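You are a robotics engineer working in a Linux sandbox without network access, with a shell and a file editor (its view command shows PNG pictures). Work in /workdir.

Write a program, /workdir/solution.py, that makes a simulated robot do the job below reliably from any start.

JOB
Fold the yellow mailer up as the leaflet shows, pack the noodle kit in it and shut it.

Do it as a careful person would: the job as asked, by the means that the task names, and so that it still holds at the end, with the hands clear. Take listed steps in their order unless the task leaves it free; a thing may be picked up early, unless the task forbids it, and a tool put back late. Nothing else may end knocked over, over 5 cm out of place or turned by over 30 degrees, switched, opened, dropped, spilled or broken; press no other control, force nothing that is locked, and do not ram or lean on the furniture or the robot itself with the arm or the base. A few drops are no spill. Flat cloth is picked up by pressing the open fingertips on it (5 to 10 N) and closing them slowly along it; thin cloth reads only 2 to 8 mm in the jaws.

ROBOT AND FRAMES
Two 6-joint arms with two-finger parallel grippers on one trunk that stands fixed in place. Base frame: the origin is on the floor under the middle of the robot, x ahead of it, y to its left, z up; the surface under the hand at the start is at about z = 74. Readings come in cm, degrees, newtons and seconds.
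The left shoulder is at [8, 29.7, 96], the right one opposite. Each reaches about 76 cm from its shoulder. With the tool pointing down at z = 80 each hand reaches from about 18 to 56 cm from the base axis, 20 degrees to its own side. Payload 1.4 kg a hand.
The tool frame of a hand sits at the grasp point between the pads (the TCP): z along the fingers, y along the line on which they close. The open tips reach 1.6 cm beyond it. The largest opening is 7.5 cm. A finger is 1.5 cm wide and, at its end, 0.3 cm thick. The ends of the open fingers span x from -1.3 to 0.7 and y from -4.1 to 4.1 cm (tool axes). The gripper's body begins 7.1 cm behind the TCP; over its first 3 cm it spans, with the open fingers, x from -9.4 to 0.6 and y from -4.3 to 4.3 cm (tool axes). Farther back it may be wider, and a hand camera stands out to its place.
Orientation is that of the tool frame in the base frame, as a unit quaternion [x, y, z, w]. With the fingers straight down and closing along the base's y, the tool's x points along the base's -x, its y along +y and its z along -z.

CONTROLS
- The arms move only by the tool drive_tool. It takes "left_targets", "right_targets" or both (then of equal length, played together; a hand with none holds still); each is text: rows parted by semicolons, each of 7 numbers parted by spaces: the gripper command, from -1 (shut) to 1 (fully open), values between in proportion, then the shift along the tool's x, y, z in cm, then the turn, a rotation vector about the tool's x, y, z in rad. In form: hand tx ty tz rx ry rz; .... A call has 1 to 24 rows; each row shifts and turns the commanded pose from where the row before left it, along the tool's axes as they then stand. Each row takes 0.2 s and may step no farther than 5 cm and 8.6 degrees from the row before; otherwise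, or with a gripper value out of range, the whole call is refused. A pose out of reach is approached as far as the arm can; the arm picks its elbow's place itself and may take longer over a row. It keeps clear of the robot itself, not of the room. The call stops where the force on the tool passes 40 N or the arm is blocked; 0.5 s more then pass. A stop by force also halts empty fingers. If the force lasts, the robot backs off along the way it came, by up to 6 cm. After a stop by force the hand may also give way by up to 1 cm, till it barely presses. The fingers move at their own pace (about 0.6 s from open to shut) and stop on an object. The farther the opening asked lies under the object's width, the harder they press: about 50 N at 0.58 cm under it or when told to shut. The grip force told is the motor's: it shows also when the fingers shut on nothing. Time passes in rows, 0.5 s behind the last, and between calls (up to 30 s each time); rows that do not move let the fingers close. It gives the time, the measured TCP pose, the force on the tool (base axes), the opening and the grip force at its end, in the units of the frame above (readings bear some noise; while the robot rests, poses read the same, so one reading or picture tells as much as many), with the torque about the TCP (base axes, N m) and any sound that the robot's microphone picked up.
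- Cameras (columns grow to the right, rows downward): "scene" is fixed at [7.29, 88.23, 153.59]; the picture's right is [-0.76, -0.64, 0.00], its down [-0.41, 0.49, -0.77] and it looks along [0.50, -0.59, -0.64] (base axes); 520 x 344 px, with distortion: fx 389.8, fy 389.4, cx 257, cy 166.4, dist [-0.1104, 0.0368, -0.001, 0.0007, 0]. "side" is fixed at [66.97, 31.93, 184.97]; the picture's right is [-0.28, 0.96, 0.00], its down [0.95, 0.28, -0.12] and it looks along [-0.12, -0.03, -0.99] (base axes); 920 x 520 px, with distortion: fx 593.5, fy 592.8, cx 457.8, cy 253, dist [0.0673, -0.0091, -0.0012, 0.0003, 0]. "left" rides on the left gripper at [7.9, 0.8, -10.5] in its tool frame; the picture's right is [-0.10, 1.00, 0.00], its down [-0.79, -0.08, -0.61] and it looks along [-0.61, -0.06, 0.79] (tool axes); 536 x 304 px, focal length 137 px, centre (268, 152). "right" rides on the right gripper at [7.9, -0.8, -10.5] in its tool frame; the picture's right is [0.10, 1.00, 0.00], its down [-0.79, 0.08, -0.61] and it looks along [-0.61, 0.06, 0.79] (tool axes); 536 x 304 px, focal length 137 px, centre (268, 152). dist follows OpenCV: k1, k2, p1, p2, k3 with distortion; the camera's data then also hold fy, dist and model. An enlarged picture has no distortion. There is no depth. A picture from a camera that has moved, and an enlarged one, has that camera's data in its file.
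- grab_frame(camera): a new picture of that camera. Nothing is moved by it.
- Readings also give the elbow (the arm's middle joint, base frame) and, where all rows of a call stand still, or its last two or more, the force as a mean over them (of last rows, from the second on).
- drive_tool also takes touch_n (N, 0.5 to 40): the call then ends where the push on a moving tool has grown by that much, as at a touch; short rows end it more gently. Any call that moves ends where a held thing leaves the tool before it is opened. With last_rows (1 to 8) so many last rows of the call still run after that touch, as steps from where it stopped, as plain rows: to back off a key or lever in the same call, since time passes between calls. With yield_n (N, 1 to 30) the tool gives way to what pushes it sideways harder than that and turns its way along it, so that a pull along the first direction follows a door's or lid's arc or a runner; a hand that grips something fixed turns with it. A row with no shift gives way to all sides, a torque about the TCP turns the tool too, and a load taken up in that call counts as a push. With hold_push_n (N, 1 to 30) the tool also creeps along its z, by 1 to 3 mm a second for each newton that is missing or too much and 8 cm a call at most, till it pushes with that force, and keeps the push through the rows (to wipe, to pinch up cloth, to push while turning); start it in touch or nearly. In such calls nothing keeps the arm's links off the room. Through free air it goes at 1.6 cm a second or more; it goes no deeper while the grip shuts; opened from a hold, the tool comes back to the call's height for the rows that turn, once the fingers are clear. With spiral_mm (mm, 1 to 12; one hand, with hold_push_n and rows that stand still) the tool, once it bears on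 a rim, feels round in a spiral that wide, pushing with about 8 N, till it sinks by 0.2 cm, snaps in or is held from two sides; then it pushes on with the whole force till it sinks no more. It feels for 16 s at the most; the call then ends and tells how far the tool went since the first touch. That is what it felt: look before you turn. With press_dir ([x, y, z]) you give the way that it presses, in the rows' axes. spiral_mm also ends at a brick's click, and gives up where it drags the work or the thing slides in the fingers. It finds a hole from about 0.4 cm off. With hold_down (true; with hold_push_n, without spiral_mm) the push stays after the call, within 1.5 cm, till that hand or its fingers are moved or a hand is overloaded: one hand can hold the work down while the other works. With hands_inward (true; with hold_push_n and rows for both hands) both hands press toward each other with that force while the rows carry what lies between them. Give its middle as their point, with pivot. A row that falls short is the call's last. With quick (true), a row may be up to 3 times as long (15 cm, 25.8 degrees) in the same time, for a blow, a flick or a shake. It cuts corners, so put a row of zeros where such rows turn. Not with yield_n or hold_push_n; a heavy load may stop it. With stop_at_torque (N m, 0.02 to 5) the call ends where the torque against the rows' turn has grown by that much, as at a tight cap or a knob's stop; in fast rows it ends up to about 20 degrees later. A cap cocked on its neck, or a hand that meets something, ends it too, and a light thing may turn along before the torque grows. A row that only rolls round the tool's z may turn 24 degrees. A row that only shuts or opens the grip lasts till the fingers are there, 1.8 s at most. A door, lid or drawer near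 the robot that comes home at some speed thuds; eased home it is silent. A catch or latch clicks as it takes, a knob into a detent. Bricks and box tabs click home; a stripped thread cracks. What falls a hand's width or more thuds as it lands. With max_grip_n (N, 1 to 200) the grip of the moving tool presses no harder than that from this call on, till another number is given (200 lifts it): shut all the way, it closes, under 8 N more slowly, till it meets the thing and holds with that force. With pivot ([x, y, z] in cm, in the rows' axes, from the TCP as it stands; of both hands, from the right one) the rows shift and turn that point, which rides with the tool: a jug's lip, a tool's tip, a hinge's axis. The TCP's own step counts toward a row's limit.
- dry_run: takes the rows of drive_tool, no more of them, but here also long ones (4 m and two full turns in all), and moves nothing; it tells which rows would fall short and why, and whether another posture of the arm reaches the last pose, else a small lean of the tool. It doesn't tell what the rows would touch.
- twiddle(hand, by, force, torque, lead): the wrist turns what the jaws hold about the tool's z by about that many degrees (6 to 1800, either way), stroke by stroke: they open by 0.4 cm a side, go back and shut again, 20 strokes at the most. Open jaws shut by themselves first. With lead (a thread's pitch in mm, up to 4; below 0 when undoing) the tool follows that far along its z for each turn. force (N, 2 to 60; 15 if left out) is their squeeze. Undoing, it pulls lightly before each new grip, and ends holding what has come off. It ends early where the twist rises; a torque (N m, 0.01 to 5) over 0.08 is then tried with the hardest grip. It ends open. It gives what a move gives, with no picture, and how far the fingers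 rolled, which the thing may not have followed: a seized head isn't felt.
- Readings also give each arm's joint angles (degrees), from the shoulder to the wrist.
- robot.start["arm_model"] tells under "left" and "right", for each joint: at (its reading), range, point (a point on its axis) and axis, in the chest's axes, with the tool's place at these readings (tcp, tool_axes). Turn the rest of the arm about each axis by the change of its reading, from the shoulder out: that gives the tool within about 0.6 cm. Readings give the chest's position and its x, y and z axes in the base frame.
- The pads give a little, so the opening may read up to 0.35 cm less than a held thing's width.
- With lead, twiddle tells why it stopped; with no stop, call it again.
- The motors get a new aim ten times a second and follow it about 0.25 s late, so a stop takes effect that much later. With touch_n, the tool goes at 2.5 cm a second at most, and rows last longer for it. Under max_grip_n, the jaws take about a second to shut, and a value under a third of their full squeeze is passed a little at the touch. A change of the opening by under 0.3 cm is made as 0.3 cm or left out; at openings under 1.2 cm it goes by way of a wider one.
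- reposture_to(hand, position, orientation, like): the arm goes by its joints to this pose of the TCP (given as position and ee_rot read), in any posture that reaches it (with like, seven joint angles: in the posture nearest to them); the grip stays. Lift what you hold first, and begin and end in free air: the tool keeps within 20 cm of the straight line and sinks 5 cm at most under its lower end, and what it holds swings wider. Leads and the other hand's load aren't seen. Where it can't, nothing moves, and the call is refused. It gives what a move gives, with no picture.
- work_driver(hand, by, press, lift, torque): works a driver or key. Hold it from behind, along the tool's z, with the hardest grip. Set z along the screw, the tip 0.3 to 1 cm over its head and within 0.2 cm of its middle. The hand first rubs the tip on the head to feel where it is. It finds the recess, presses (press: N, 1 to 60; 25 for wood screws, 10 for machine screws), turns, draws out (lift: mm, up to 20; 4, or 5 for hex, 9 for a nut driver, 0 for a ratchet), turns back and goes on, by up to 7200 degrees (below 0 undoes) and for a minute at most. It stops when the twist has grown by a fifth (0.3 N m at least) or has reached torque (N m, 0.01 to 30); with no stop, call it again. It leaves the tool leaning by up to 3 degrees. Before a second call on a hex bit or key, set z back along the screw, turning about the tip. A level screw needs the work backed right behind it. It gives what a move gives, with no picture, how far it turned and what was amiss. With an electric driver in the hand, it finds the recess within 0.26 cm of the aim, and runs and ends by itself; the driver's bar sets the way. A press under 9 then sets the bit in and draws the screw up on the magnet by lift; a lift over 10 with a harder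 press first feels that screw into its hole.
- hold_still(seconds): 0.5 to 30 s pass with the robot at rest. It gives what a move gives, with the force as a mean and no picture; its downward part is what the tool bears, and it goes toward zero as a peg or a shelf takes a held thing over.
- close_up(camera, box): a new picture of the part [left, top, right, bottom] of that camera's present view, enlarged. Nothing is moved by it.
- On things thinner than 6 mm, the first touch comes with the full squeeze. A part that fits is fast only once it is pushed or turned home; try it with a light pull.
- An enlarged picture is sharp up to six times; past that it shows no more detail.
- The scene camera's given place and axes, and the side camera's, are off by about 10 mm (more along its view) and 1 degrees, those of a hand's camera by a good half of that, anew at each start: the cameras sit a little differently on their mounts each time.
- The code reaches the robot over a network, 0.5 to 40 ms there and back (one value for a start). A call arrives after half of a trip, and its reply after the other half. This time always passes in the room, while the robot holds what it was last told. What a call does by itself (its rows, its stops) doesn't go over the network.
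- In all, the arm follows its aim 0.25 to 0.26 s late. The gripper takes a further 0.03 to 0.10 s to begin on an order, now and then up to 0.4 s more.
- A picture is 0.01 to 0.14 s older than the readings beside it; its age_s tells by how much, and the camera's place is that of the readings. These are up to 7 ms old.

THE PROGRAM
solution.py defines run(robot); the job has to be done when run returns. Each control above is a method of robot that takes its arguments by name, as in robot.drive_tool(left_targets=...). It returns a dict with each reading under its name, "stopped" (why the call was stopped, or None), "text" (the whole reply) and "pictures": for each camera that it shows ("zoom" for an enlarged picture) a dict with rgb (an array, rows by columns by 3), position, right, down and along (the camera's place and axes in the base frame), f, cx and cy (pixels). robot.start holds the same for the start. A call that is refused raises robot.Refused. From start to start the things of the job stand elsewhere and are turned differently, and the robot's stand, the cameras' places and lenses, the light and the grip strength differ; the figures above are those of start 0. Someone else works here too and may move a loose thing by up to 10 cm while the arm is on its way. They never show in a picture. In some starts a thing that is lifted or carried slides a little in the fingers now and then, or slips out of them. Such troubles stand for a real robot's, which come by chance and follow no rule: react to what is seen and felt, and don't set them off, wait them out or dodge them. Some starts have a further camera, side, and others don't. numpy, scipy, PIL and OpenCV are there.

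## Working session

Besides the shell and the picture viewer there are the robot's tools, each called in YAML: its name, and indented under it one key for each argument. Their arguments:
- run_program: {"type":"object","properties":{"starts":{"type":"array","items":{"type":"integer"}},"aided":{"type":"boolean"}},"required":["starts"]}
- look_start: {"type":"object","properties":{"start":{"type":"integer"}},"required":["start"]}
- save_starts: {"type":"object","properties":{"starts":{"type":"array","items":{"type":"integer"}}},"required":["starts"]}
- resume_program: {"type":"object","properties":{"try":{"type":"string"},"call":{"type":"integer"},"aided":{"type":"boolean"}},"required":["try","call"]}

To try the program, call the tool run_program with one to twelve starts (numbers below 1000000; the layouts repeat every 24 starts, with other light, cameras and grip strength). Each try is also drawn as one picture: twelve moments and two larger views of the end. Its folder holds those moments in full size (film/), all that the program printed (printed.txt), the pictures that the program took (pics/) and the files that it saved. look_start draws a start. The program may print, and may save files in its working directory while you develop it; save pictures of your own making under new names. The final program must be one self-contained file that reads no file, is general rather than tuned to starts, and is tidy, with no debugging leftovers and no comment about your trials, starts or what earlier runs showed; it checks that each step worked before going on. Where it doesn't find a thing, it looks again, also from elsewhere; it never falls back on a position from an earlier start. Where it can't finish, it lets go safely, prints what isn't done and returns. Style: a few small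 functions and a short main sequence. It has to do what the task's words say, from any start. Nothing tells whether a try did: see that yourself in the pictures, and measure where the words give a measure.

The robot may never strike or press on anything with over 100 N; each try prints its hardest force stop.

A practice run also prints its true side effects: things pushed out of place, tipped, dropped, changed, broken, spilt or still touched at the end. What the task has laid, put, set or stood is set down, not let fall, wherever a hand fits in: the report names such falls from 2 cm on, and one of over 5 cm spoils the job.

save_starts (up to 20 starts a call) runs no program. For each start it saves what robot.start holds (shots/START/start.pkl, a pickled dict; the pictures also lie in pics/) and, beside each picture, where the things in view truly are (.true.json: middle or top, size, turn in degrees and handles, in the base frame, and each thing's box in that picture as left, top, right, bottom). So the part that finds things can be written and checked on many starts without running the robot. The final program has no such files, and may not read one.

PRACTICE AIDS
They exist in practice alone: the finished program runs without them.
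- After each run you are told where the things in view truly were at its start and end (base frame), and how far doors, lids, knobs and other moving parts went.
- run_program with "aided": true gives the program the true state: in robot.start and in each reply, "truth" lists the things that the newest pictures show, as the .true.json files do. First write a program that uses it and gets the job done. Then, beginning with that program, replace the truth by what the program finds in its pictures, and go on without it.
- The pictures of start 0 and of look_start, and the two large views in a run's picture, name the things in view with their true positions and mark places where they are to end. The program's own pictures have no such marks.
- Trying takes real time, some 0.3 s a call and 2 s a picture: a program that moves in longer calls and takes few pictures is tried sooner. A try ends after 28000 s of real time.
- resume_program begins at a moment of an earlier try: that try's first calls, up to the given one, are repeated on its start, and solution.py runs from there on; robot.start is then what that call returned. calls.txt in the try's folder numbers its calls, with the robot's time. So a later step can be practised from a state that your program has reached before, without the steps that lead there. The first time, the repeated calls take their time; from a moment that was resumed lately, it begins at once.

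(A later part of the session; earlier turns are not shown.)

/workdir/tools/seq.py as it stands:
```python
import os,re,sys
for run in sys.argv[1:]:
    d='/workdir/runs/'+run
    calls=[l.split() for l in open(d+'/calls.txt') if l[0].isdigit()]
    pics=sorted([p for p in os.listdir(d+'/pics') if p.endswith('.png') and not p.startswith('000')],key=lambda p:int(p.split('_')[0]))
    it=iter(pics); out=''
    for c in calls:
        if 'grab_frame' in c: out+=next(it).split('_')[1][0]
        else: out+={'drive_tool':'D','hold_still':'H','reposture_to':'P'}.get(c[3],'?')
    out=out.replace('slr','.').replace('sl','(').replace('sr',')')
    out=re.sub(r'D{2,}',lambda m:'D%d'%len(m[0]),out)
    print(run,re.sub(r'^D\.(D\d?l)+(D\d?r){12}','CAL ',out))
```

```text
truly, at the end (base frame, cm): yellow mailer middle [43.5, 0.5, 74.1], turned -90.0 degrees; noodle kit middle [43.0, 0.4, 76.1], turned 91.0 degrees; yellow mailer inside top [43.9, 0.5, 74.2], turned -90.0 degrees; yellow mailer left wall top middle [43.5, 10.8, 80.3], turned to 88.7 degrees (shut 90.0, open 0.0); yellow mailer right wall top middle [43.6, -9.9, 80.3], turned to 87.5 degrees (shut 90.0, open 0.0); yellow mailer left outer wall middle [43.5, 11.1, 77.2], turned to 89.6 degrees (shut 90.0, open 0.0); yellow mailer left lid wing middle [43.4, 10.2, 77.7], turned to 90.7 degrees (shut 90.0, open 0.0); yellow mailer left inner wall middle [43.5, 10.6, 77.3], turned to 90.6 degrees (shut 90.0, open 0.0); yellow mailer left back ear middle [47.1, 10.9, 77.0], turned to 89.6 degrees (shut 90.0, open 0.0); yellow mailer left front ear middle [39.8, 10.8, 77.1], turned to 89.6 degrees (shut 90.0, open 0.0); yellow mailer right outer wall middle [43.6, -10.1, 77.2], turned to 89.6 degrees (shut 90.0,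 open 0.0); yellow mailer right lid wing middle [43.5, -9.2, 77.7], turned to 90.7 degrees (shut 90.0, open 0.0); yellow mailer right inner wall middle [43.6, -9.6, 77.3], turned to 91.8 degrees (shut 90.0, open 0.0); yellow mailer right back ear middle [47.2, -9.9, 77.0], turned to 89.6 degrees (shut 90.0, open 0.0); yellow mailer right front ear middle [39.9, -9.9, 77.1], turned to 89.6 degrees (shut 90.0, open 0.0); yellow mailer lid middle [43.6, 0.5, 80.1], turned to 91.5 degrees (shut 90.0, open 0.0)
truly, parts that move: yellow mailer front wall turns from 90 (shut) to 0 (open) degrees: 0 at the start, 0 to 141.1 on the way, 89.4 at the end; yellow mailer left front ear turns from 90 (shut) to 0 (open) degrees: -0 at the start, -6.5 to 152.6 on the way, 89.6 at the end; yellow mailer right front ear turns from 90 (shut) to 0 (open) degrees: -0 at the start, -6.5 to 151.5 on the way, 89.6 at the end; yellow mailer left outer wall turns from 90 (shut) to 0 (open) degrees: 0 at the start, 0 to 90.4 on the way, 89.6 at the end; yellow mailer left wall top turns from 90 (shut) to 0 (open) degrees: 0 at the start, -0.7 to 104 on the way, 88.7 at the end; yellow mailer right outer wall turns from 90 (shut) to 0 (open) degrees: 0 at the start, 0 to 90.4 on the way, 89.6 at the end; yellow mailer left inner wall turns from 90 (shut) to 0 (open) degrees: 0 at the start, -0.8 to 102 on the way, 90.6 at the end; yellow mailer back wall turns from 90 (shut) to 0 (open) degrees: -0 at the start, -0 to 150.3 on the way, 90.3 at the end
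The noodle kit is packed and the mailer is shut.

start 139: the program ran to its end; ended at 1257 s after 644 calls; force stops 0; side effects: none; picture: runs/173_start139/film.png
truly, at the start (base frame, cm): yellow mailer middle [42.7, 20.5, 74.1], turned -60.0 degrees; noodle kit middle [64.4, -8.4, 75.9], turned 161.0 degrees; yellow mailer inside top [43.0, 20.7, 74.2], turned -60.0 degrees; yellow mailer left outer wall middle [35.9, 32.5, 74.1], turned to 0.0 degrees (shut 90.0, open 0.0); yellow mailer left wall top middle [34.3, 35.4, 74.1], turned to 0.0 degrees (shut 90.0, open 0.0); yellow mailer left front ear middle [27.8, 27.4, 74.1], turned to -0.0 degrees (shut 90.0, open 0.0); yellow mailer left inner wall middle [32.6, 38.2, 74.1], turned to 0.0 degrees (shut 90.0, open 0.0); yellow mailer left back ear middle [44.4, 36.8, 74.1], turned to 0.0 degrees (shut 90.0, open 0.0); yellow mailer front wall middle [34.3, 15.8, 74.1], turned to 0.0 degrees (shut 90.0, open 0.0); yellow mailer back wall middle [51.1, 25.3, 74.1], turned to -0.0 degrees (shut 90.0, open 0.0); yellow mailer left lid wing middle [53.7, 40.7, 74.1], turned to 0.0 degrees (shut 90.0, open 0.0); yellow mailer lid middle [59.5, 30.1, 74.1], turned to 0.0 degrees (shut 90.0, open 0.0); yellow mailer right outer wall middle [49.4, 8.6, 74.1], turned to 0.0 degrees (shut 90.0, open 0.0); yellow mailer right front ear middle [40.9, 4.3, 74.1], turned to -0.0 degrees (shut 90.0, open 0.0); yellow mailer right back ear middle [57.5, 13.7, 74.1], turned to 0.0 degrees (shut 90.0, open 0.0); yellow mailer right wall top middle [51.1, 5.7, 74.1], turned to 0.0 degrees (shut 90.0, open 0.0)
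truly, at the end (base frame, cm): yellow mailer middle [43.3, 0.2, 74.1], turned -89.0 degrees; noodle kit middle [42.7, 0.2, 76.1], turned -88.0 degrees; yellow mailer inside top [43.7, 0.2, 74.2], turned -89.0 degrees; yellow mailer left wall top middle [43.1, 10.6, 80.3], turned to 87.6 degrees (shut 90.0, open 0.0); yellow mailer right wall top middle [43.4, -10.2, 80.3], turned to 87.0 degrees (shut 90.0, open 0.0); yellow mailer left outer wall middle [43.1, 10.8, 77.2], turned to 89.6 degrees (shut 90.0, open 0.0); yellow mailer left lid wing middle [43.0, 9.9, 77.7], turned to 90.2 degrees (shut 90.0, open 0.0); yellow mailer left back ear middle [46.7, 10.6, 77.0], turned to 89.6 degrees (shut 90.0, open 0.0); yellow mailer left inner wall middle [43.1, 10.3, 77.3], turned to 91.7 degrees (shut 90.0, open 0.0); yellow mailer right outer wall middle [43.4, -10.4, 77.2], turned to 89.6 degrees (shut 90.0, open 0.0); yellow mailer left front ear middle [39.5, 10.5, 77.1], turned to 89.6 degrees (shut 90.0, open 0.0); yellow mailer right lid wing middle [43.3, -9.5, 77.7], turned to 91.3 degrees (shut 90.0, open 0.0); yellow mailer right inner wall middle [43.4, -9.9, 77.3], turned to 92.4 degrees (shut 90.0, open 0.0); yellow mailer right back ear middle [47.0, -10.1, 77.0], turned to 89.6 degrees (shut 90.0, open 0.0); yellow mailer right front ear middle [39.7, -10.2, 77.1], turned to 89.6 degrees (shut 90.0, open 0.0); yellow mailer lid middle [43.3, 0.2, 80.1], turned to 91.5 degrees (shut 90.0, open 0.0)
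truly, parts that move: yellow mailer left outer wall turns from 90 (shut) to 0 (open) degrees: 0 at the start, 0 to 90.4 on the way, 89.6 at the end; yellow mailer left wall top turns from 90 (shut) to 0 (open) degrees: 0 at the start, -1.3 to 103.8 on the way, 87.6 at the end; yellow mailer left front ear turns from 90 (shut) to 0 (open) degrees: -0 at the start, -4.4 to 152.7 on the way, 89.6 at the end; yellow mailer left inner wall turns from 90 (shut) to 0 (open) degrees: 0 at the start, -1.2 to 108.8 on the way, 91.7 at the end; yellow mailer left back ear turns from 90 (shut) to 0 (open) degrees: 0 at the start, -24.4 to 151.8 on the way, 89.6 at the end; yellow mailer front wall turns from 90 (shut) to 0 (open) degrees: 0 at the start, 0 to 139.8 on the way, 89.4 at the end; yellow mailer back wall turns from 90 (shut) to 0 (open) degrees: -0 at the start, -0 to 148 on the way, 90.3 at the end; yellow mailer left lid wing turns from 90 (shut) to 0 (open) degrees: 0 at the start, -17.6 to 152.1 on the way, 90.2 at the end
The noodle kit is packed and the mailer is shut.

start 140: the program ran to its end; ended at 1235 s after 628 calls; force stops 0; side effects: none; picture: runs/173_start140/film.png
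truly, at the start (base frame, cm): yellow mailer middle [44.3, 9.9, 74.1], turned -27.0 degrees; noodle kit middle [41.8, -23.4, 75.9], turned -87.0 degrees; yellow mailer inside top [44.5, 10.2, 74.2], turned -27.0 degrees; yellow mailer left outer wall middle [32.1, 16.1, 74.1], turned to -0.0 degrees (shut 90.0, open 0.0); yellow mailer left wall top middle [29.1, 17.6, 74.1], turned to -0.0 degrees (shut 90.0, open 0.0); yellow mailer left back ear middle [36.8, 24.4, 74.1], turned to 0.0 degrees (shut 90.0, open 0.0); yellow mailer left inner wall middle [26.2, 19.0, 74.1], turned to -0.0 degrees (shut 90.0, open 0.0); yellow mailer left front ear middle [28.2, 7.4, 74.1], turned to -0.0 degrees (shut 90.0, open 0.0); yellow mailer back wall middle [48.7, 18.5, 74.1], turned to -0.0 degrees (shut 90.0, open 0.0); yellow mailer front wall middle [40.0, 1.2, 74.1], turned to 0.0 degrees (shut 90.0, open 0.0); yellow mailer left lid wing middle [42.3, 32.8, 74.1], turned to 0.0 degrees (shut 90.0, open 0.0); yellow mailer lid middle [53.0, 27.1, 74.1], turned to 0.0 degrees (shut 90.0, open 0.0); yellow mailer right front ear middle [51.9, -4.6, 74.1], turned to -0.0 degrees (shut 90.0, open 0.0); yellow mailer right outer wall middle [56.6, 3.7, 74.1], turned to 0.0 degrees (shut 90.0, open 0.0); yellow mailer right back ear middle [60.5, 12.4, 74.1], turned to 0.0 degrees (shut 90.0, open 0.0); yellow mailer right wall top middle [59.5, 2.2, 74.1], turned to 0.0 degrees (shut 90.0, open 0.0)
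truly, at the end (base frame, cm): yellow mailer middle [44.0, 0.7, 74.1], turned -89.0 degrees; noodle kit middle [43.5, 1.3, 76.1], turned -89.0 degrees; yellow mailer inside top [44.4, 0.7, 74.2], turned -89.0 degrees; yellow mailer left wall top middle [43.9, 11.1, 80.3], turned to 87.6 degrees (shut 90.0, open 0.0); yellow mailer right wall top middle [44.1, -9.7, 80.3], turned to 86.8 degrees (shut 90.0, open 0.0); yellow mailer left outer wall middle [43.9, 11.3, 77.2], turned to 89.6 degrees (shut 90.0, open 0.0); yellow mailer left lid wing middle [43.8, 10.4, 77.7], turned to 90.7 degrees (shut 90.0, open 0.0); yellow mailer left inner wall middle [43.9, 10.8, 77.3], turned to 91.7 degrees (shut 90.0, open 0.0); yellow mailer left front ear middle [40.2, 11.0, 77.1], turned to 89.6 degrees (shut 90.0, open 0.0); yellow mailer right outer wall middle [44.1, -9.9, 77.2], turned to 89.6 degrees (shut 90.0, open 0.0); yellow mailer right lid wing middle [44.0, -9.0, 77.7], turned to 90.7 degrees (shut 90.0, open 0.0); yellow mailer right inner wall middle [44.1, -9.4, 77.3], turned to 92.5 degrees (shut 90.0, open 0.0); yellow mailer right back ear middle [47.7, -9.6, 77.0], turned to 89.6 degrees (shut 90.0, open 0.0); yellow mailer right front ear middle [40.5, -9.7, 77.1], turned to 89.6 degrees (shut 90.0, open 0.0); yellow mailer lid middle [44.1, 0.7, 80.1], turned to 91.4 degrees (shut 90.0, open 0.0); yellow mailer back wall middle [50.6, 0.8, 77.2], turned to 90.5 degrees (shut 90.0, open 0.0)
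truly, parts that move: yellow mailer left outer wall turns from 90 (shut) to 0 (open) degrees: -0 at the start, -0 to 90.4 on the way, 89.6 at the end; yellow mailer left wall top turns from 90 (shut) to 0 (open) degrees: -0 at the start, -1.5 to 103.8 on the way, 87.6 at the end; yellow mailer left back ear turns from 90 (shut) to 0 (open) degrees: 0 at the start, -22.9 to 151.6 on the way, 89.6 at the end; yellow mailer left inner wall turns from 90 (shut) to 0 (open) degrees: -0 at the start, -1.5 to 110.6 on the way, 91.7 at the end; yellow mailer left front ear turns from 90 (shut) to 0 (open) degrees: -0 at the start, -12.2 to 152.3 on the way, 89.6 at the end; yellow mailer back wall turns from 90 (shut) to 0 (open) degrees: -0 at the start, -0 to 147.4 on the way, 90.5 at the end; yellow mailer front wall turns from 90 (shut) to 0 (open) degrees: 0 at the start, 0 to 144 on the way, 89.4 at the end; yellow mailer left lid wing turns from 90 (shut) to 0 (open) degrees: 0 at the start, -18 to 153.2 on the way, 90.7 at the end
The noodle kit is packed and the mailer is shut.

start 141: the program ran to its end; ended at 1313 s after 673 calls; force stops 0; side effects: none; picture: runs/173_start141/film.png
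truly, at the start (base frame, cm): yellow mailer middle [44.4, -7.2, 74.1], turned -38.0 degrees; noodle kit middle [38.6, -31.6, 75.9], turned 46.0 degrees; yellow mailer inside top [44.7, -6.9, 74.2], turned -38.0 degrees; yellow mailer left inner wall middle [28.4, 5.2, 74.1], turned to 0.0 degrees (shut 90.0, open 0.0); yellow mailer left wall top middle [31.0, 3.2, 74.1], turned to 0.0 degrees (shut 90.0, open 0.0); yellow mailer left outer wall middle [33.6, 1.1, 74.1], turned to 0.0 degrees (shut 90.0, open 0.0); yellow mailer left front ear middle [28.0, -6.6, 74.1], turned to -0.0 degrees (shut 90.0, open 0.0); yellow mailer left back ear middle [39.8, 8.5, 74.1], turned to 0.0 degrees (shut 90.0, open 0.0); yellow mailer front wall middle [38.5, -14.9, 74.1], turned to 0.0 degrees (shut 90.0, open 0.0); yellow mailer left lid wing middle [46.8, 15.6, 74.1], turned to 0.0 degrees (shut 90.0, open 0.0); yellow mailer back wall middle [50.4, 0.4, 74.1], turned to -0.0 degrees (shut 90.0, open 0.0); yellow mailer right front ear middle [49.1, -22.9, 74.1], turned to -0.0 degrees (shut 90.0, open 0.0); yellow mailer lid middle [56.2, 8.0, 74.1], turned to 0.0 degrees (shut 90.0, open 0.0); yellow mailer right outer wall middle [55.2, -15.6, 74.1], turned to 0.0 degrees (shut 90.0, open 0.0); yellow mailer right wall top middle [57.9, -17.7, 74.1], turned to 0.0 degrees (shut 90.0, open 0.0); yellow mailer right back ear middle [60.8, -7.9, 74.1], turned to 0.0 degrees (shut 90.0, open 0.0)
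truly, at the end (base frame, cm): yellow mailer middle [43.6, 0.6, 74.1], turned -91.0 degrees; noodle kit middle [42.9, 0.7, 76.1], turned 89.0 degrees; yellow mailer inside top [44.0, 0.6, 74.2], turned -91.0 degrees; yellow mailer left wall top middle [43.9, 11.0, 80.3], turned to 86.9 degrees (shut 90.0, open 0.0); yellow mailer right wall top middle [43.4, -9.8, 80.3], turned to 87.4 degrees (shut 90.0, open 0.0); yellow mailer left outer wall middle [43.9, 11.2, 77.2], turned to 89.6 degrees (shut 90.0, open 0.0); yellow mailer left lid wing middle [43.8, 10.3, 77.7], turned to 90.1 degrees (shut 90.0, open 0.0); yellow mailer left inner wall middle [43.9, 10.7, 77.3], turned to 92.4 degrees (shut 90.0, open 0.0); yellow mailer right outer wall middle [43.4, -10.0, 77.2], turned to 89.6 degrees (shut 90.0, open 0.0); yellow mailer left back ear middle [47.5, 10.9, 77.0], turned to 89.6 degrees (shut 90.0, open 0.0); yellow mailer right lid wing middle [43.3, -9.1, 77.7], turned to 91.4 degrees (shut 90.0, open 0.0); yellow mailer right inner wall middle [43.4, -9.5, 77.3], turned to 92.0 degrees (shut 90.0, open 0.0); yellow mailer right back ear middle [47.0, -9.9, 77.0], turned to 89.6 degrees (shut 90.0, open 0.0); yellow mailer left front ear middle [40.2, 11.0, 77.1], turned to 89.6 degrees (shut 90.0, open 0.0); yellow mailer right front ear middle [39.7, -9.7, 77.1], turned to 89.6 degrees (shut 90.0, open 0.0); yellow mailer lid middle [43.7, 0.6, 80.1], turned to 91.4 degrees (shut 90.0, open 0.0)
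truly, parts that move: yellow mailer left inner wall turns from 90 (shut) to 0 (open) degrees: 0 at the start, 0 to 108.8 on the way, 92.4 at the end; yellow mailer left wall top turns from 90 (shut) to 0 (open) degrees: 0 at the start, 0 to 103.2 on the way, 86.9 at the end; yellow mailer left outer wall turns from 90 (shut) to 0 (open) degrees: 0 at the start, 0 to 90.4 on the way, 89.6 at the end; yellow mailer left front ear turns from 90 (shut) to 0 (open) degrees: -0 at the start, -12.5 to 150.8 on the way, 89.6 at the end; yellow mailer left back ear turns from 90 (shut) to 0 (open) degrees: 0 at the start, -21 to 155.3 on the way, 89.6 at the end; yellow mailer front wall turns from 90 (shut) to 0 (open) degrees: 0 at the start, 0 to 144.1 on the way, 89.4 at the end; yellow mailer left lid wing turns from 90 (shut) to 0 (open) degrees: 0 at the start, -16.8 to 150.8 on the way, 90.1 at the end; yellow mailer back wall turns from 90 (shut) to 0 (open) degrees: -0 at the start, -0 to 146.8 on the way, 90.4 at the end
The noodle kit is packed and the mailer is shut.

start 142: the program ran to its end; ended at 1239 s after 645 calls; force stops 0; side effects: none; picture: runs/173_start142/film.png
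truly, at the start (base frame, cm): yellow mailer middle [35.2, 12.1, 74.1], turned -93.0 degrees; noodle kit middle [42.1, -12.8, 76.0], turned 96.0 degrees; yellow mailer inside top [35.6, 12.1, 74.2], turned -93.0 degrees; yellow mailer front wall middle [25.5, 12.6, 74.1], turned to 0.0 degrees (shut 90.0, open 0.0); yellow mailer left front ear middle [26.3, 25.9, 74.1], turned to 0.0 degrees (shut 90.0, open 0.0); yellow mailer left outer wall middle [35.8, 25.8, 74.1], turned to 0.0 degrees (shut 90.0, open 0.0); yellow mailer left wall top middle [36.0, 29.1, 74.1], turned to 0.0 degrees (shut 90.0, open 0.0); yellow mailer back wall middle [44.9, 11.7, 74.1], turned to 0.0 degrees (shut 90.0, open 0.0); yellow mailer right front ear middle [25.0, -0.7, 74.1], turned to -0.0 degrees (shut 90.0, open 0.0); yellow mailer right outer wall middle [34.5, -1.6, 74.1], turned to 0.0 degrees (shut 90.0, open 0.0); yellow mailer left inner wall middle [36.2, 32.4, 74.1], turned to 0.0 degrees (shut 90.0, open 0.0); yellow mailer left back ear middle [45.4, 24.9, 74.1], turned to 0.0 degrees (shut 90.0, open 0.0); yellow mailer right wall top middle [34.4, -4.9, 74.1], turned to -0.0 degrees (shut 90.0, open 0.0); yellow mailer right back ear middle [44.1, -1.6, 74.1], turned to -0.0 degrees (shut 90.0, open 0.0); yellow mailer right inner wall middle [34.2, -8.2, 74.1], turned to -0.0 degrees (shut 90.0, open 0.0); yellow mailer lid middle [54.5, 11.2, 74.1], turned to 0.0 degrees (shut 90.0, open 0.0)
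truly, at the end (base frame, cm): yellow mailer middle [43.4, 0.0, 74.1], turned -91.0 degrees; noodle kit middle [42.9, 0.1, 76.1], turned 91.0 degrees; yellow mailer inside top [43.8, 0.0, 74.2], turned -91.0 degrees; yellow mailer left wall top middle [43.5, 10.4, 80.3], turned to 87.3 degrees (shut 90.0, open 0.0); yellow mailer right wall top middle [43.2, -10.4, 80.3], turned to 86.9 degrees (shut 90.0, open 0.0); yellow mailer left outer wall middle [43.5, 10.6, 77.2], turned to 89.6 degrees (shut 90.0, open 0.0); yellow mailer left lid wing middle [43.4, 9.7, 77.7], turned to 91.3 degrees (shut 90.0, open 0.0); yellow mailer left inner wall middle [43.5, 10.1, 77.3], turned to 92.1 degrees (shut 90.0, open 0.0); yellow mailer left back ear middle [47.1, 10.3, 77.0], turned to 89.6 degrees (shut 90.0, open 0.0); yellow mailer right outer wall middle [43.2, -10.6, 77.2], turned to 89.6 degrees (shut 90.0, open 0.0); yellow mailer left front ear middle [39.8, 10.4, 77.1], turned to 89.6 degrees (shut 90.0, open 0.0); yellow mailer right lid wing middle [43.2, -9.7, 77.7], turned to 91.4 degrees (shut 90.0, open 0.0); yellow mailer right inner wall middle [43.2, -10.1, 77.3], turned to 92.4 degrees (shut 90.0, open 0.0); yellow mailer right back ear middle [46.9, -10.4, 77.0], turned to 89.6 degrees (shut 90.0, open 0.0); yellow mailer right front ear middle [39.6, -10.3, 77.1], turned to 89.6 degrees (shut 90.0, open 0.0); yellow mailer lid middle [43.4, 0.0, 80.1], turned to 91.5 degrees (shut 90.0, open 0.0)
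truly, parts that move: yellow mailer front wall turns from 90 (shut) to 0 (open) degrees: 0 at the start, 0 to 143.7 on the way, 89.4 at the end; yellow mailer left front ear turns from 90 (shut) to 0 (open) degrees: 0 at the start, -11.6 to 151.5 on the way, 89.6 at the end; yellow mailer left outer wall turns from 90 (shut) to 0 (open) degrees: 0 at the start, 0 to 90.4 on the way, 89.6 at the end; yellow mailer left wall top turns from 90 (shut) to 0 (open) degrees: 0 at the start, 0 to 103.8 on the way, 87.3 at the end; yellow mailer back wall turns from 90 (shut) to 0 (open) degrees: 0 at the start, 0 to 148.6 on the way, 90.4 at the end; yellow mailer right front ear turns from 90 (shut) to 0 (open) degrees: -0 at the start, -11.6 to 151.2 on the way, 89.6 at the end; yellow mailer right outer wall turns from 90 (shut) to 0 (open) degrees: 0 at the start, 0 to 90.4 on the way, 89.6 at the end; yellow mailer left inner wall turns from 90 (shut) to 0 (open) degrees: 0 at the start, 0 to 111.8 on the way, 92.1 at the end
The noodle kit is packed and the mailer is shut.

start 143: the program ran to its end; ended at 1507 s after 782 calls; force stops 0; side effects: none; picture: runs/173_start143/film.png
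truly, at the start (base frame, cm): yellow mailer middle [46.8, 17.3, 74.1], turned -137.0 degrees; noodle kit middle [58.9, -24.4, 75.9], turned -83.0 degrees; yellow mailer inside top [47.0, 17.0, 74.2], turned -137.0 degrees; yellow mailer front wall middle [40.1, 24.3, 74.1], turned to 0.0 degrees (shut 90.0, open 0.0); yellow mailer right front ear middle [30.5, 15.1, 74.1], turned to -0.0 degrees (shut 90.0, open 0.0); yellow mailer right outer wall middle [36.8, 7.9, 74.1], turned to 0.0 degrees (shut 90.0, open 0.0); yellow mailer right wall top middle [34.4, 5.6, 74.1], turned to 0.0 degrees (shut 90.0, open 0.0); yellow mailer right inner wall middle [32.0, 3.3, 74.1], turned to 0.0 degrees (shut 90.0, open 0.0); yellow mailer left front ear middle [49.9, 33.4, 74.1], turned to -0.0 degrees (shut 90.0, open 0.0); yellow mailer right back ear middle [43.7, 1.2, 74.1], turned to 0.0 degrees (shut 90.0, open 0.0); yellow mailer back wall middle [53.4, 10.2, 74.1], turned to -0.0 degrees (shut 90.0, open 0.0); yellow mailer left outer wall middle [56.7, 26.7, 74.1], turned to 0.0 degrees (shut 90.0, open 0.0); yellow mailer left wall top middle [59.1, 29.0, 74.1], turned to 0.0 degrees (shut 90.0, open 0.0); yellow mailer left inner wall middle [61.5, 31.2, 74.1], turned to 0.0 degrees (shut 90.0, open 0.0); yellow mailer left back ear middle [63.0, 19.5, 74.1], turned to 0.0 degrees (shut 90.0, open 0.0); yellow mailer lid middle [60.0, 3.3, 74.1], turned to 0.0 degrees (shut 90.0, open 0.0)
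truly, at the end (base frame, cm): yellow mailer middle [42.2, 0.1, 74.1], turned -90.0 degrees; noodle kit middle [41.5, 0.5, 76.1], turned 91.0 degrees; yellow mailer inside top [42.6, 0.1, 74.2], turned -90.0 degrees; yellow mailer left wall top middle [42.2, 10.5, 80.3], turned to 87.6 degrees (shut 90.0, open 0.0); yellow mailer right wall top middle [42.3, -10.3, 80.3], turned to 87.1 degrees (shut 90.0, open 0.0); yellow mailer left outer wall middle [42.2, 10.7, 77.2], turned to 89.6 degrees (shut 90.0, open 0.0); yellow mailer left back ear middle [45.8, 10.5, 77.0], turned to 89.6 degrees (shut 90.0, open 0.0); yellow mailer left lid wing middle [42.1, 9.8, 77.7], turned to 90.5 degrees (shut 90.0, open 0.0); yellow mailer left inner wall middle [42.2, 10.2, 77.3], turned to 91.8 degrees (shut 90.0, open 0.0); yellow mailer right outer wall middle [42.3, -10.5, 77.2], turned to 89.6 degrees (shut 90.0, open 0.0); yellow mailer right lid wing middle [42.2, -9.6, 77.7], turned to 90.3 degrees (shut 90.0, open 0.0); yellow mailer right back ear middle [45.9, -10.3, 77.0], turned to 89.6 degrees (shut 90.0, open 0.0); yellow mailer right inner wall middle [42.3, -10.0, 77.3], turned to 92.3 degrees (shut 90.0, open 0.0); yellow mailer left front ear middle [38.5, 10.4, 77.1], turned to 89.6 degrees (shut 90.0, open 0.0); yellow mailer right front ear middle [38.6, -10.3, 77.1], turned to 89.6 degrees (shut 90.0, open 0.0); yellow mailer lid middle [42.3, 0.1, 80.1], turned to 91.5 degrees (shut 90.0, open 0.0)
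truly, parts that move: yellow mailer front wall turns from 90 (shut) to 0 (open) degrees: 0 at the start, 0 to 144.3 on the way, 89.4 at the end; yellow mailer right front ear turns from 90 (shut) to 0 (open) degrees: -0 at the start, -12.8 to 153.7 on the way, 89.6 at the end; yellow mailer right outer wall turns from 90 (shut) to 0 (open) degrees: 0 at the start, 0 to 90.4 on the way, 89.6 at the end; yellow mailer right wall top turns from 90 (shut) to 0 (open) degrees: 0 at the start, -0.1 to 103.8 on the way, 87.1 at the end; yellow mailer right inner wall turns from 90 (shut) to 0 (open) degrees: 0 at the start, -0.2 to 112.7 on the way, 92.3 at the end; yellow mailer left front ear turns from 90 (shut) to 0 (open) degrees: -0 at the start, -12.8 to 151.4 on the way, 89.6 at the end; yellow mailer right back ear turns from 90 (shut) to 0 (open) degrees: 0 at the start, -26.2 to 153.3 on the way, 89.6 at the end; yellow mailer back wall turns from 90 (shut) to 0 (open) degrees: -0 at the start, -0 to 148.6 on the way, 90.4 at the end
The noodle kit is packed and the mailer is shut.

start 145: the program ran to its end; ended at 1165 s after 606 calls; force stops 0; side effects: none; picture: runs/173_start145/film.png
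truly, at the start (base frame, cm): yellow mailer middle [51.2, 14.7, 74.1], turned 30.0 degrees; noodle kit middle [54.0, -11.8, 75.9], turned -44.0 degrees; yellow mailer inside top [51.0, 15.1, 74.2], turned 30.0 degrees; yellow mailer tuck flap middle [37.0, 39.5, 74.1], turned to 0.0 degrees (shut 90.0, open 0.0); yellow mailer left lid wing middle [31.0, 25.6, 74.1], turned to 0.0 degrees (shut 90.0, open 0.0); yellow mailer lid middle [41.6, 31.4, 74.1], turned to 0.0 degrees (shut 90.0, open 0.0); yellow mailer right lid wing middle [52.0, 37.7, 74.1], turned to 0.0 degrees (shut 90.0, open 0.0); yellow mailer left back ear middle [35.0, 16.4, 74.1], turned to 0.0 degrees (shut 90.0, open 0.0); yellow mailer back wall middle [46.4, 23.1, 74.1], turned to -0.0 degrees (shut 90.0, open 0.0)
truly, at the end (base frame, cm): yellow mailer middle [43.0, 1.3, 74.1], turned -87.0 degrees; noodle kit middle [42.6, 1.2, 76.1], turned 90.0 degrees; yellow mailer inside top [43.4, 1.3, 74.2], turned -87.0 degrees; yellow mailer left wall top middle [42.5, 11.7, 80.3], turned to 87.3 degrees (shut 90.0, open 0.0); yellow mailer right wall top middle [43.6, -9.0, 80.3], turned to 87.6 degrees (shut 90.0, open 0.0); yellow mailer left outer wall middle [42.4, 11.9, 77.2], turned to 89.6 degrees (shut 90.0, open 0.0); yellow mailer left back ear middle [46.1, 11.9, 77.0], turned to 89.6 degrees (shut 90.0, open 0.0); yellow mailer left lid wing middle [42.4, 11.0, 77.7], turned to 91.4 degrees (shut 90.0, open 0.0); yellow mailer left inner wall middle [42.5, 11.4, 77.3], turned to 92.0 degrees (shut 90.0, open 0.0); yellow mailer left front ear middle [38.8, 11.5, 77.1], turned to 89.6 degrees (shut 90.0, open 0.0); yellow mailer right outer wall middle [43.6, -9.3, 77.2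], turned to 89.6 degrees (shut 90.0, open 0.0); yellow mailer right lid wing middle [43.5, -8.4, 77.7], turned to 90.6 degrees (shut 90.0, open 0.0); yellow mailer right inner wall middle [43.6, -8.8, 77.3], turned to 91.7 degrees (shut 90.0, open 0.0); yellow mailer right back ear middle [47.2, -8.8, 77.0], turned to 89.6 degrees (shut 90.0, open 0.0); yellow mailer right front ear middle [40.0, -9.2, 77.1], turned to 89.6 degrees (shut 90.0, open 0.0); yellow mailer lid middle [43.1, 1.3, 80.1], turned to 91.5 degrees (shut 90.0, open 0.0)
truly, parts that move: yellow mailer tuck flap turns from 90 (shut) to 0 (open) degrees: 0 at the start, 0 to 120.8 on the way, 88.1 at the end; yellow mailer left lid wing turns from 90 (shut) to 0 (open) degrees: 0 at the start, -17.9 to 154.1 on the way, 91.4 at the end; yellow mailer lid turns from 90 (shut) to 0 (open) degrees: 0 at the start, -8.1 to 91.5 on the way, 91.5 at the end; yellow mailer right lid wing turns from 90 (shut) to 0 (open) degrees: 0 at the start, -17.3 to 153.1 on the way, 90.6 at the end; yellow mailer left back ear turns from 90 (shut) to 0 (open) degrees: 0 at the start, -23.5 to 149.1 on the way, 89.6 at the end; yellow mailer back wall turns from 90 (shut) to 0 (open) degrees: -0 at the start, -0 to 147.7 on the way, 90.3 at the end; yellow mailer right back ear turns from 90 (shut) to 0 (open) degrees: 0 at the start, -23.5 to 150.6 on the way, 89.6 at the end; yellow mailer left outer wall turns from 90 (shut) to 0 (open) degrees: -0 at the start, -0.3 to 90.4 on the way, 89.6 at the end
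The noodle kit is packed and the mailer is shut.

start 146: the program ran to its end; ended at 1218 s after 626 calls; force stops 0; side effects: none; picture: runs/173_start146/film.png
truly, at the start (base frame, cm): yellow mailer middle [46.1, 30.6, 74.1], turned 26.0 degrees; noodle kit middle [48.4, -11.9, 75.9], turned -155.0 degrees; yellow mailer inside top [45.9, 31.0, 74.2], turned 26.0 degrees; yellow mailer left wall top middle [30.7, 23.3, 74.1], turned to -0.0 degrees (shut 90.0, open 0.0); yellow mailer left inner wall middle [27.8, 21.8, 74.1], turned to -0.0 degrees (shut 90.0, open 0.0); yellow mailer left outer wall middle [33.7, 24.7, 74.1], turned to -0.0 degrees (shut 90.0, open 0.0); yellow mailer left back ear middle [29.9, 33.5, 74.1], turned to 0.0 degrees (shut 90.0, open 0.0); yellow mailer left front ear middle [38.2, 16.3, 74.1], turned to -0.0 degrees (shut 90.0, open 0.0); yellow mailer left lid wing middle [26.7, 43.0, 74.1], turned to 0.0 degrees (shut 90.0, open 0.0); yellow mailer back wall middle [41.9, 39.4, 74.1], turned to -0.0 degrees (shut 90.0, open 0.0); yellow mailer lid middle [37.7, 48.0, 74.1], turned to 0.0 degrees (shut 90.0, open 0.0); yellow mailer front wall middle [50.3, 21.9, 74.1], turned to 0.0 degrees (shut 90.0, open 0.0); yellow mailer tuck flap middle [33.7, 56.4, 74.1], turned to 0.0 degrees (shut 90.0, open 0.0); yellow mailer right back ear middle [53.9, 45.0, 74.1], turned to 0.0 degrees (shut 90.0, open 0.0); yellow mailer right outer wall middle [58.4, 36.6, 74.1], turned to 0.0 degrees (shut 90.0, open 0.0); yellow mailer right lid wing middle [48.5, 53.5, 74.1], turned to 0.0 degrees (shut 90.0, open 0.0)
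truly, at the end (base frame, cm): yellow mailer middle [43.0, 0.3, 74.1], turned -91.0 degrees; noodle kit middle [42.1, -0.3, 76.1], turned -90.0 degrees; yellow mailer inside top [43.4, 0.3, 74.2], turned -91.0 degrees; yellow mailer left wall top middle [43.2, 10.7, 80.3], turned to 87.4 degrees (shut 90.0, open 0.0); yellow mailer right wall top middle [42.7, -10.1, 80.3], turned to 87.8 degrees (shut 90.0, open 0.0); yellow mailer left outer wall middle [43.2, 10.9, 77.2], turned to 89.6 degrees (shut 90.0, open 0.0); yellow mailer left lid wing middle [43.1, 10.0, 77.7], turned to 91.3 degrees (shut 90.0, open 0.0); yellow mailer left inner wall middle [43.2, 10.4, 77.3], turned to 91.9 degrees (shut 90.0, open 0.0); yellow mailer left back ear middle [46.8, 10.6, 77.0], turned to 89.6 degrees (shut 90.0, open 0.0); yellow mailer right outer wall middle [42.7, -10.3, 77.2], turned to 89.6 degrees (shut 90.0, open 0.0); yellow mailer right lid wing middle [42.7, -9.4, 77.7], turned to 91.4 degrees (shut 90.0, open 0.0); yellow mailer right back ear middle [46.4, -10.1, 77.0], turned to 89.6 degrees (shut 90.0, open 0.0); yellow mailer right inner wall middle [42.8, -9.8, 77.3], turned to 91.6 degrees (shut 90.0, open 0.0); yellow mailer left front ear middle [39.5, 10.8, 77.1], turned to 89.6 degrees (shut 90.0, open 0.0); yellow mailer right front ear middle [39.1, -10.0, 77.1], turned to 89.6 degrees (shut 90.0, open 0.0); yellow mailer lid middle [43.0, 0.3, 80.1], turned to 91.4 degrees (shut 90.0, open 0.0)
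truly, parts that move: yellow mailer left wall top turns from 90 (shut) to 0 (open) degrees: -0 at the start, -0 to 103.7 on the way, 87.4 at the end; yellow mailer left inner wall turns from 90 (shut) to 0 (open) degrees: -0 at the start, -0 to 112.1 on the way, 91.9 at the end; yellow mailer left outer wall turns from 90 (shut) to 0 (open) degrees: -0 at the start, -0 to 90.4 on the way, 89.6 at the end; yellow mailer left back ear turns from 90 (shut) to 0 (open) degrees: 0 at the start, -27 to 149.4 on the way, 89.6 at the end; yellow mailer left front ear turns from 90 (shut) to 0 (open) degrees: -0 at the start, -8.5 to 152.8 on the way, 89.6 at the end; yellow mailer left lid wing turns from 90 (shut) to 0 (open) degrees: 0 at the start, -16.7 to 153.8 on the way, 91.3 at the end; yellow mailer back wall turns from 90 (shut) to 0 (open) degrees: -0 at the start, -0 to 148.9 on the way, 90.4 at the end; yellow mailer lid turns from 90 (shut) to 0 (open) degrees: 0 at the start, -9.3 to 91.5 on the way, 91.4 at the end
The noodle kit is packed and the mailer is shut.

start 147: the program ran to its end; ended at 1266 s after 660 calls; force stops 0; side effects: none; picture: runs/173_start147/film.png
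truly, at the start (base frame, cm): yellow mailer middle [38.8, 31.9, 74.1], turned -113.0 degrees; noodle kit middle [38.3, 3.0, 75.9], turned -150.0 degrees; yellow mailer inside top [39.2, 31.8, 74.2], turned -113.0 degrees; yellow mailer left front ear middle [35.1, 47.9, 74.1], turned to -0.0 degrees (shut 90.0, open 0.0); yellow mailer front wall middle [29.9, 35.6, 74.1], turned to 0.0 degrees (shut 90.0, open 0.0); yellow mailer left outer wall middle [44.1, 44.5, 74.1], turned to 0.0 degrees (shut 90.0, open 0.0); yellow mailer left wall top middle [45.4, 47.6, 74.1], turned to 0.0 degrees (shut 90.0, open 0.0); yellow mailer left inner wall middle [46.6, 50.6, 74.1], turned to 0.0 degrees (shut 90.0, open 0.0); yellow mailer right front ear middle [24.8, 23.3, 74.1], turned to -0.0 degrees (shut 90.0, open 0.0); yellow mailer left back ear middle [52.7, 40.5, 74.1], turned to 0.0 degrees (shut 90.0, open 0.0); yellow mailer back wall middle [47.7, 28.2, 74.1], turned to -0.0 degrees (shut 90.0, open 0.0); yellow mailer right outer wall middle [33.5, 19.3, 74.1], turned to 0.0 degrees (shut 90.0, open 0.0); yellow mailer right wall top middle [32.2, 16.2, 74.1], turned to 0.0 degrees (shut 90.0, open 0.0); yellow mailer right back ear middle [42.4, 15.9, 74.1], turned to 0.0 degrees (shut 90.0, open 0.0); yellow mailer right inner wall middle [30.9, 13.2, 74.1], turned to 0.0 degrees (shut 90.0, open 0.0); yellow mailer left lid wing middle [61.5, 35.5, 74.1], turned to 0.0 degrees (shut 90.0, open 0.0)
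truly, at the end (base frame, cm): yellow mailer middle [43.0, 0.0, 74.1], turned -88.0 degrees; noodle kit middle [42.6, -0.3, 76.1], turned -87.0 degrees; yellow mailer inside top [43.4, 0.0, 74.2], turned -88.0 degrees; yellow mailer left wall top middle [42.7, 10.4, 80.3], turned to 87.4 degrees (shut 90.0, open 0.0); yellow mailer right wall top middle [43.4, -10.3, 80.3], turned to 88.0 degrees (shut 90.0, open 0.0); yellow mailer left outer wall middle [42.7, 10.6, 77.2], turned to 89.6 degrees (shut 90.0, open 0.0); yellow mailer left lid wing middle [42.6, 9.7, 77.7], turned to 91.1 degrees (shut 90.0, open 0.0); yellow mailer left back ear middle [46.3, 10.5, 77.0], turned to 89.6 degrees (shut 90.0, open 0.0); yellow mailer left inner wall middle [42.7, 10.1, 77.3], turned to 92.0 degrees (shut 90.0, open 0.0); yellow mailer right outer wall middle [43.4, -10.6, 77.2], turned to 89.6 degrees (shut 90.0, open 0.0); yellow mailer right lid wing middle [43.3, -9.7, 77.7], turned to 91.1 degrees (shut 90.0, open 0.0); yellow mailer right inner wall middle [43.4, -10.1, 77.3], turned to 91.3 degrees (shut 90.0, open 0.0); yellow mailer right back ear middle [47.0, -10.2, 77.0], turned to 89.6 degrees (shut 90.0, open 0.0); yellow mailer left front ear middle [39.0, 10.3, 77.1], turned to 89.6 degrees (shut 90.0, open 0.0); yellow mailer right front ear middle [39.7, -10.5, 77.1], turned to 89.6 degrees (shut 90.0, open 0.0); yellow mailer lid middle [43.1, 0.0, 80.1], turned to 91.5 degrees (shut 90.0, open 0.0)
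truly, parts that move: yellow mailer left front ear turns from 90 (shut) to 0 (open) degrees: -0 at the start, -14 to 152.3 on the way, 89.6 at the end; yellow mailer front wall turns from 90 (shut) to 0 (open) degrees: 0 at the start, 0 to 144.9 on the way, 89.4 at the end; yellow mailer left outer wall turns from 90 (shut) to 0 (open) degrees: 0 at the start, 0 to 90.4 on the way, 89.6 at the end; yellow mailer left wall top turns from 90 (shut) to 0 (open) degrees: 0 at the start, -0.2 to 103.9 on the way, 87.4 at the end; yellow mailer left inner wall turns from 90 (shut) to 0 (open) degrees: 0 at the start, 0 to 105 on the way, 92 at the end; yellow mailer right front ear turns from 90 (shut) to 0 (open) degrees: -0 at the start, -14 to 151.1 on the way, 89.6 at the end; yellow mailer left back ear turns from 90 (shut) to 0 (open) degrees: 0 at the start, -26.9 to 152.1 on the way, 89.6 at the end; yellow mailer back wall turns from 90 (shut) to 0 (open) degrees: -0 at the start, -0 to 148.8 on the way, 90.3 at the end
The noodle kit is packed and the mailer is shut.

start 148: the program ran to its end; ended at 1272 s after 657 calls; force stops 0; side effects: none; picture: runs/173_start148/film.png
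truly, at the start (base frame, cm): yellow mailer middle [47.4, 7.8, 74.1], turned 137.0 degrees; noodle kit middle [34.3, -27.0, 75.9], turned 46.0 degrees; yellow mailer inside top [47.1, 7.5, 74.2], turned 137.0 degrees; yellow mailer tuck flap middle [28.1, -13.3, 74.1], turned to -0.0 degrees (shut 90.0, open 0.0); yellow mailer lid middle [34.4, -6.4, 74.1], turned to 0.0 degrees (shut 90.0, open 0.0); yellow mailer left lid wing middle [43.1, -14.8, 74.1], turned to 0.0 degrees (shut 90.0, open 0.0); yellow mailer right lid wing middle [25.3, 1.6, 74.1], turned to 0.0 degrees (shut 90.0, open 0.0); yellow mailer back wall middle [40.8, 0.6, 74.1], turned to -0.0 degrees (shut 90.0, open 0.0); yellow mailer left back ear middle [50.7, -8.3, 74.1], turned to 0.0 degrees (shut 90.0, open 0.0); yellow mailer right back ear middle [31.1, 9.7, 74.1], turned to 0.0 degrees (shut 90.0, open 0.0); yellow mailer right inner wall middle [32.4, 21.5, 74.1], turned to 0.0 degrees (shut 90.0, open 0.0); yellow mailer left outer wall middle [57.5, -1.5, 74.1], turned to 0.0 degrees (shut 90.0, open 0.0); yellow mailer right wall top middle [34.9, 19.3, 74.1], turned to 0.0 degrees (shut 90.0, open 0.0); yellow mailer right front ear middle [44.1, 23.8, 74.1], turned to -0.0 degrees (shut 90.0, open 0.0); yellow mailer left wall top middle [59.9, -3.8, 74.1], turned to 0.0 degrees (shut 90.0, open 0.0); yellow mailer right outer wall middle [37.3, 17.0, 74.1], turned to 0.0 degrees (shut 90.0, open 0.0)
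truly, at the end (base frame, cm): yellow mailer middle [42.4, 1.3, 74.1], turned -87.0 degrees; noodle kit middle [41.9, 1.3, 76.1], turned 94.0 degrees; yellow mailer inside top [42.8, 1.3, 74.2], turned -87.0 degrees; yellow mailer left wall top middle [41.9, 11.7, 80.3], turned to 87.2 degrees (shut 90.0, open 0.0); yellow mailer right wall top middle [42.9, -9.0, 80.3], turned to 87.3 degrees (shut 90.0, open 0.0); yellow mailer left outer wall middle [41.9, 11.9, 77.2], turned to 89.6 degrees (shut 90.0, open 0.0); yellow mailer left back ear middle [45.5, 11.8, 77.0], turned to 89.6 degrees (shut 90.0, open 0.0); yellow mailer left lid wing middle [41.8, 11.0, 77.7], turned to 91.4 degrees (shut 90.0, open 0.0); yellow mailer left inner wall middle [41.9, 11.4, 77.3], turned to 92.1 degrees (shut 90.0, open 0.0); yellow mailer left front ear middle [38.2, 11.5, 77.1], turned to 89.6 degrees (shut 90.0, open 0.0); yellow mailer right outer wall middle [42.9, -9.3, 77.2], turned to 89.6 degrees (shut 90.0, open 0.0); yellow mailer right lid wing middle [42.8, -8.4, 77.7], turned to 90.7 degrees (shut 90.0, open 0.0); yellow mailer right inner wall middle [42.9, -8.8, 77.3], turned to 92.0 degrees (shut 90.0, open 0.0); yellow mailer right back ear middle [46.5, -8.9, 77.0], turned to 89.6 degrees (shut 90.0, open 0.0); yellow mailer right front ear middle [39.2, -9.2, 77.1], turned to 89.6 degrees (shut 90.0, open 0.0); yellow mailer lid middle [42.5, 1.3, 80.1], turned to 91.4 degrees (shut 90.0, open 0.0)
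truly, parts that move: yellow mailer tuck flap turns from 90 (shut) to 0 (open) degrees: -0 at the start, -5.6 to 122.3 on the way, 88.1 at the end; yellow mailer lid turns from 90 (shut) to 0 (open) degrees: 0 at the start, -7.8 to 91.5 on the way, 91.4 at the end; yellow mailer left lid wing turns from 90 (shut) to 0 (open) degrees: 0 at the start, -16.8 to 154 on the way, 91.4 at the end; yellow mailer right lid wing turns from 90 (shut) to 0 (open) degrees: 0 at the start, -17.2 to 153.2 on the way, 90.7 at the end; yellow mailer back wall turns from 90 (shut) to 0 (open) degrees: -0 at the start, -0 to 149.5 on the way, 90.4 at the end; yellow mailer left back ear turns from 90 (shut) to 0 (open) degrees: 0 at the start, -27.7 to 156.5 on the way, 89.6 at the end; yellow mailer right back ear turns from 90 (shut) to 0 (open) degrees: 0 at the start, -27.7 to 159.3 on the way, 89.6 at the end; yellow mailer right inner wall turns from 90 (shut) to 0 (open) degrees: 0 at the start, -0.8 to 110.8 on the way, 92 at the end
The noodle kit is packed and the mailer is shut.
```

```bash
cd /workdir && sed -i "s/    out=out.replace('slr'/    out=re.sub('H([lr])',r'\\\\1',out)\n    out=out.replace('slr'/" tools/seq.py && python3 tools/seq.py $(cd runs; ls -d 173_*) | sed 's/.DrDrD4(Dr(Dr(DrDrD3.DrD.DrD4HD2.D4)D2HD3.D4(D2HD3.D4HD2.D2[01]HD2.$/ TAIL/' | cut -c1-420; head -5 runs/173_start138/calls.txt; cat runs/173_start138/printed.txt | tail -3
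```

```text
173_start136 CAL D2rDrDrDrD7rDrD2.D12.D12.D12.D12.D16HD17.D26HD3.D17HD4.D5)D12HD13HD4.D4(D12HD13HD4.D4(D13.D4)D13.D4(D29.D4)D30.DrDrD4(Dr(Dr(DrDrD3P.DrD.DrD4HD2.D4)D2HD3.D4(D2HD3.D4HD2.D20HD2.
173_start137 CAL D2rDrDrDrD8rDrD2.D12.D12.D12.D16HD16.D26HD3.D17HD4.D5)D12HD13HD4.D4(D12HD13HD4.D4(D13.D4)D13.D4(D28.D4)D29 TAIL
173_start138 CAL D2rDrD7rDrD2.D12.D12.D12.D12.D13.D12.D13.D13.D13.D12.D16HD16.D26HD3.D17HD4.D4)D12HD13HD4.D4(D12HD13HD4.D4(D13.D4)D13.D4(D27.D4)D29.DrDrD4(Dr(Dr(DrDrD3P.DrD7.DrD4HD2.DPD4)D2HD3.D4(D2HD3.D4HD2.D21HD2.
173_start139 CAL D2rDrDrDrD12rDrD7rDrD2.D12.D13.D13.D16HD16.D27HD3.D17HD4.D5)D12HD13HD4.D4(D12HD13HD4.D4(D13.D4)D13.D4(D28.D4)D29 TAIL
173_start140 CAL D2rDr(DrDrD8rDrD2.D12.D12.D12.D17HD17.D25HD3.D16HD4.D5)D12HD13HD4.D4(D12HD13HD4.D4(D13.D4)D13.D4(D30.D4)D27 TAIL
173_start141 CAL D2rDrDrDrD8rDrD2.D12.D12.D12.D17HD15.D25HD3.D15HD4.D5)D12HD13HD4.D4(D12HD13HD4.D4(D13.D4)D13.D4(D28.D4)D28.DrDrD4(DrD3.DrDrD.DrDrD2rDr(DrDrD5(Dr(Dr(DrDrD3.DrD.DrD4HD2.D4)D2HD3.D4(D2HD3.D4HD2.D20HD2.
173_start142 CAL D2rDrDrDrD8rDrD2.D12.D12.D12.D11.D17HD15.D26HD3.D16HD4.D5)D12HD13HD4.D4(D12HD13HD4.D4(D13.D4)D13.D4(D30.D4)D29.DrDrD4(Dr(Dr(DrDrD3P.DrD.DrD4HD2.D4)D2HD3P.D5(D2HD3.D4HD2.D21HD2.
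173_start143 CAL D2rDrDrDrD12rDrD7rDrD2.D14.D12.D12.D13.D12.D18HD15.D27HD3.D17HD4.D5)D12HD13HD4.D4(D12HD13HD4.D4(D13.D4)D13.D4(D29P.D4)D28.DrDrD4(D3.DrDrD.DrDrD2rDr(DrDrD5(D3.DrDrD.DrDrD2rDr(DrDrD5(Dr(Dr(DrDrD3.DrD.DrD4HD2P.D4)D2HD3P.D4(D2HD3.D4HD2.D20HD2.
173_start145 CAL D2rDrD7rDrD2.D12.D12.D17HD17.D25HD4.D18HD4.D5)D12HD13HD4.D4(D12HD13HD4.D4(D13.D4)D13.D4(D29.D4)D30 TAIL
173_start146 CAL D2rDrD7rDrD2.D13.D12.D12.D17HD17.D27HD4.D18HD4.D5)D12HD13HD4.D4(D12HD13HD4.D4(D13.D4)D13.D4(D30.D4)D27P TAIL
173_start147 CAL D2rDrDrDrD8rDrD2.D13.D13.D12.D12.D12.D16HD17.D27HD3.D16HD4.D4)D12HD13HD4.D4(D12HD13HD4.D4(D13.D4)D13.D4(D29.D4)D27 TAIL
173_start148 CAL D2rDrDrDrD8rDrD2.D9.D10.D12.D13.D12.D18HD17.D25HD4.D17HD4.D5)D12HD13HD4.D4(D12HD13HD4.D4(D13.D4)D13.D4(D28.D4)D28.DrDrD4(Dr(Dr(DrDrD3.DrD.DrD7.D4)D2HD3.D4(D2HD3.D4HD2.D21HD2.
1 5.7 s drive_tool
2 5.7 s grab_frame
3 6.7 s hold_still
4 6.8 s grab_frame
5 7.8 s hold_still
The noodle kit is packed and the mailer is shut.
```

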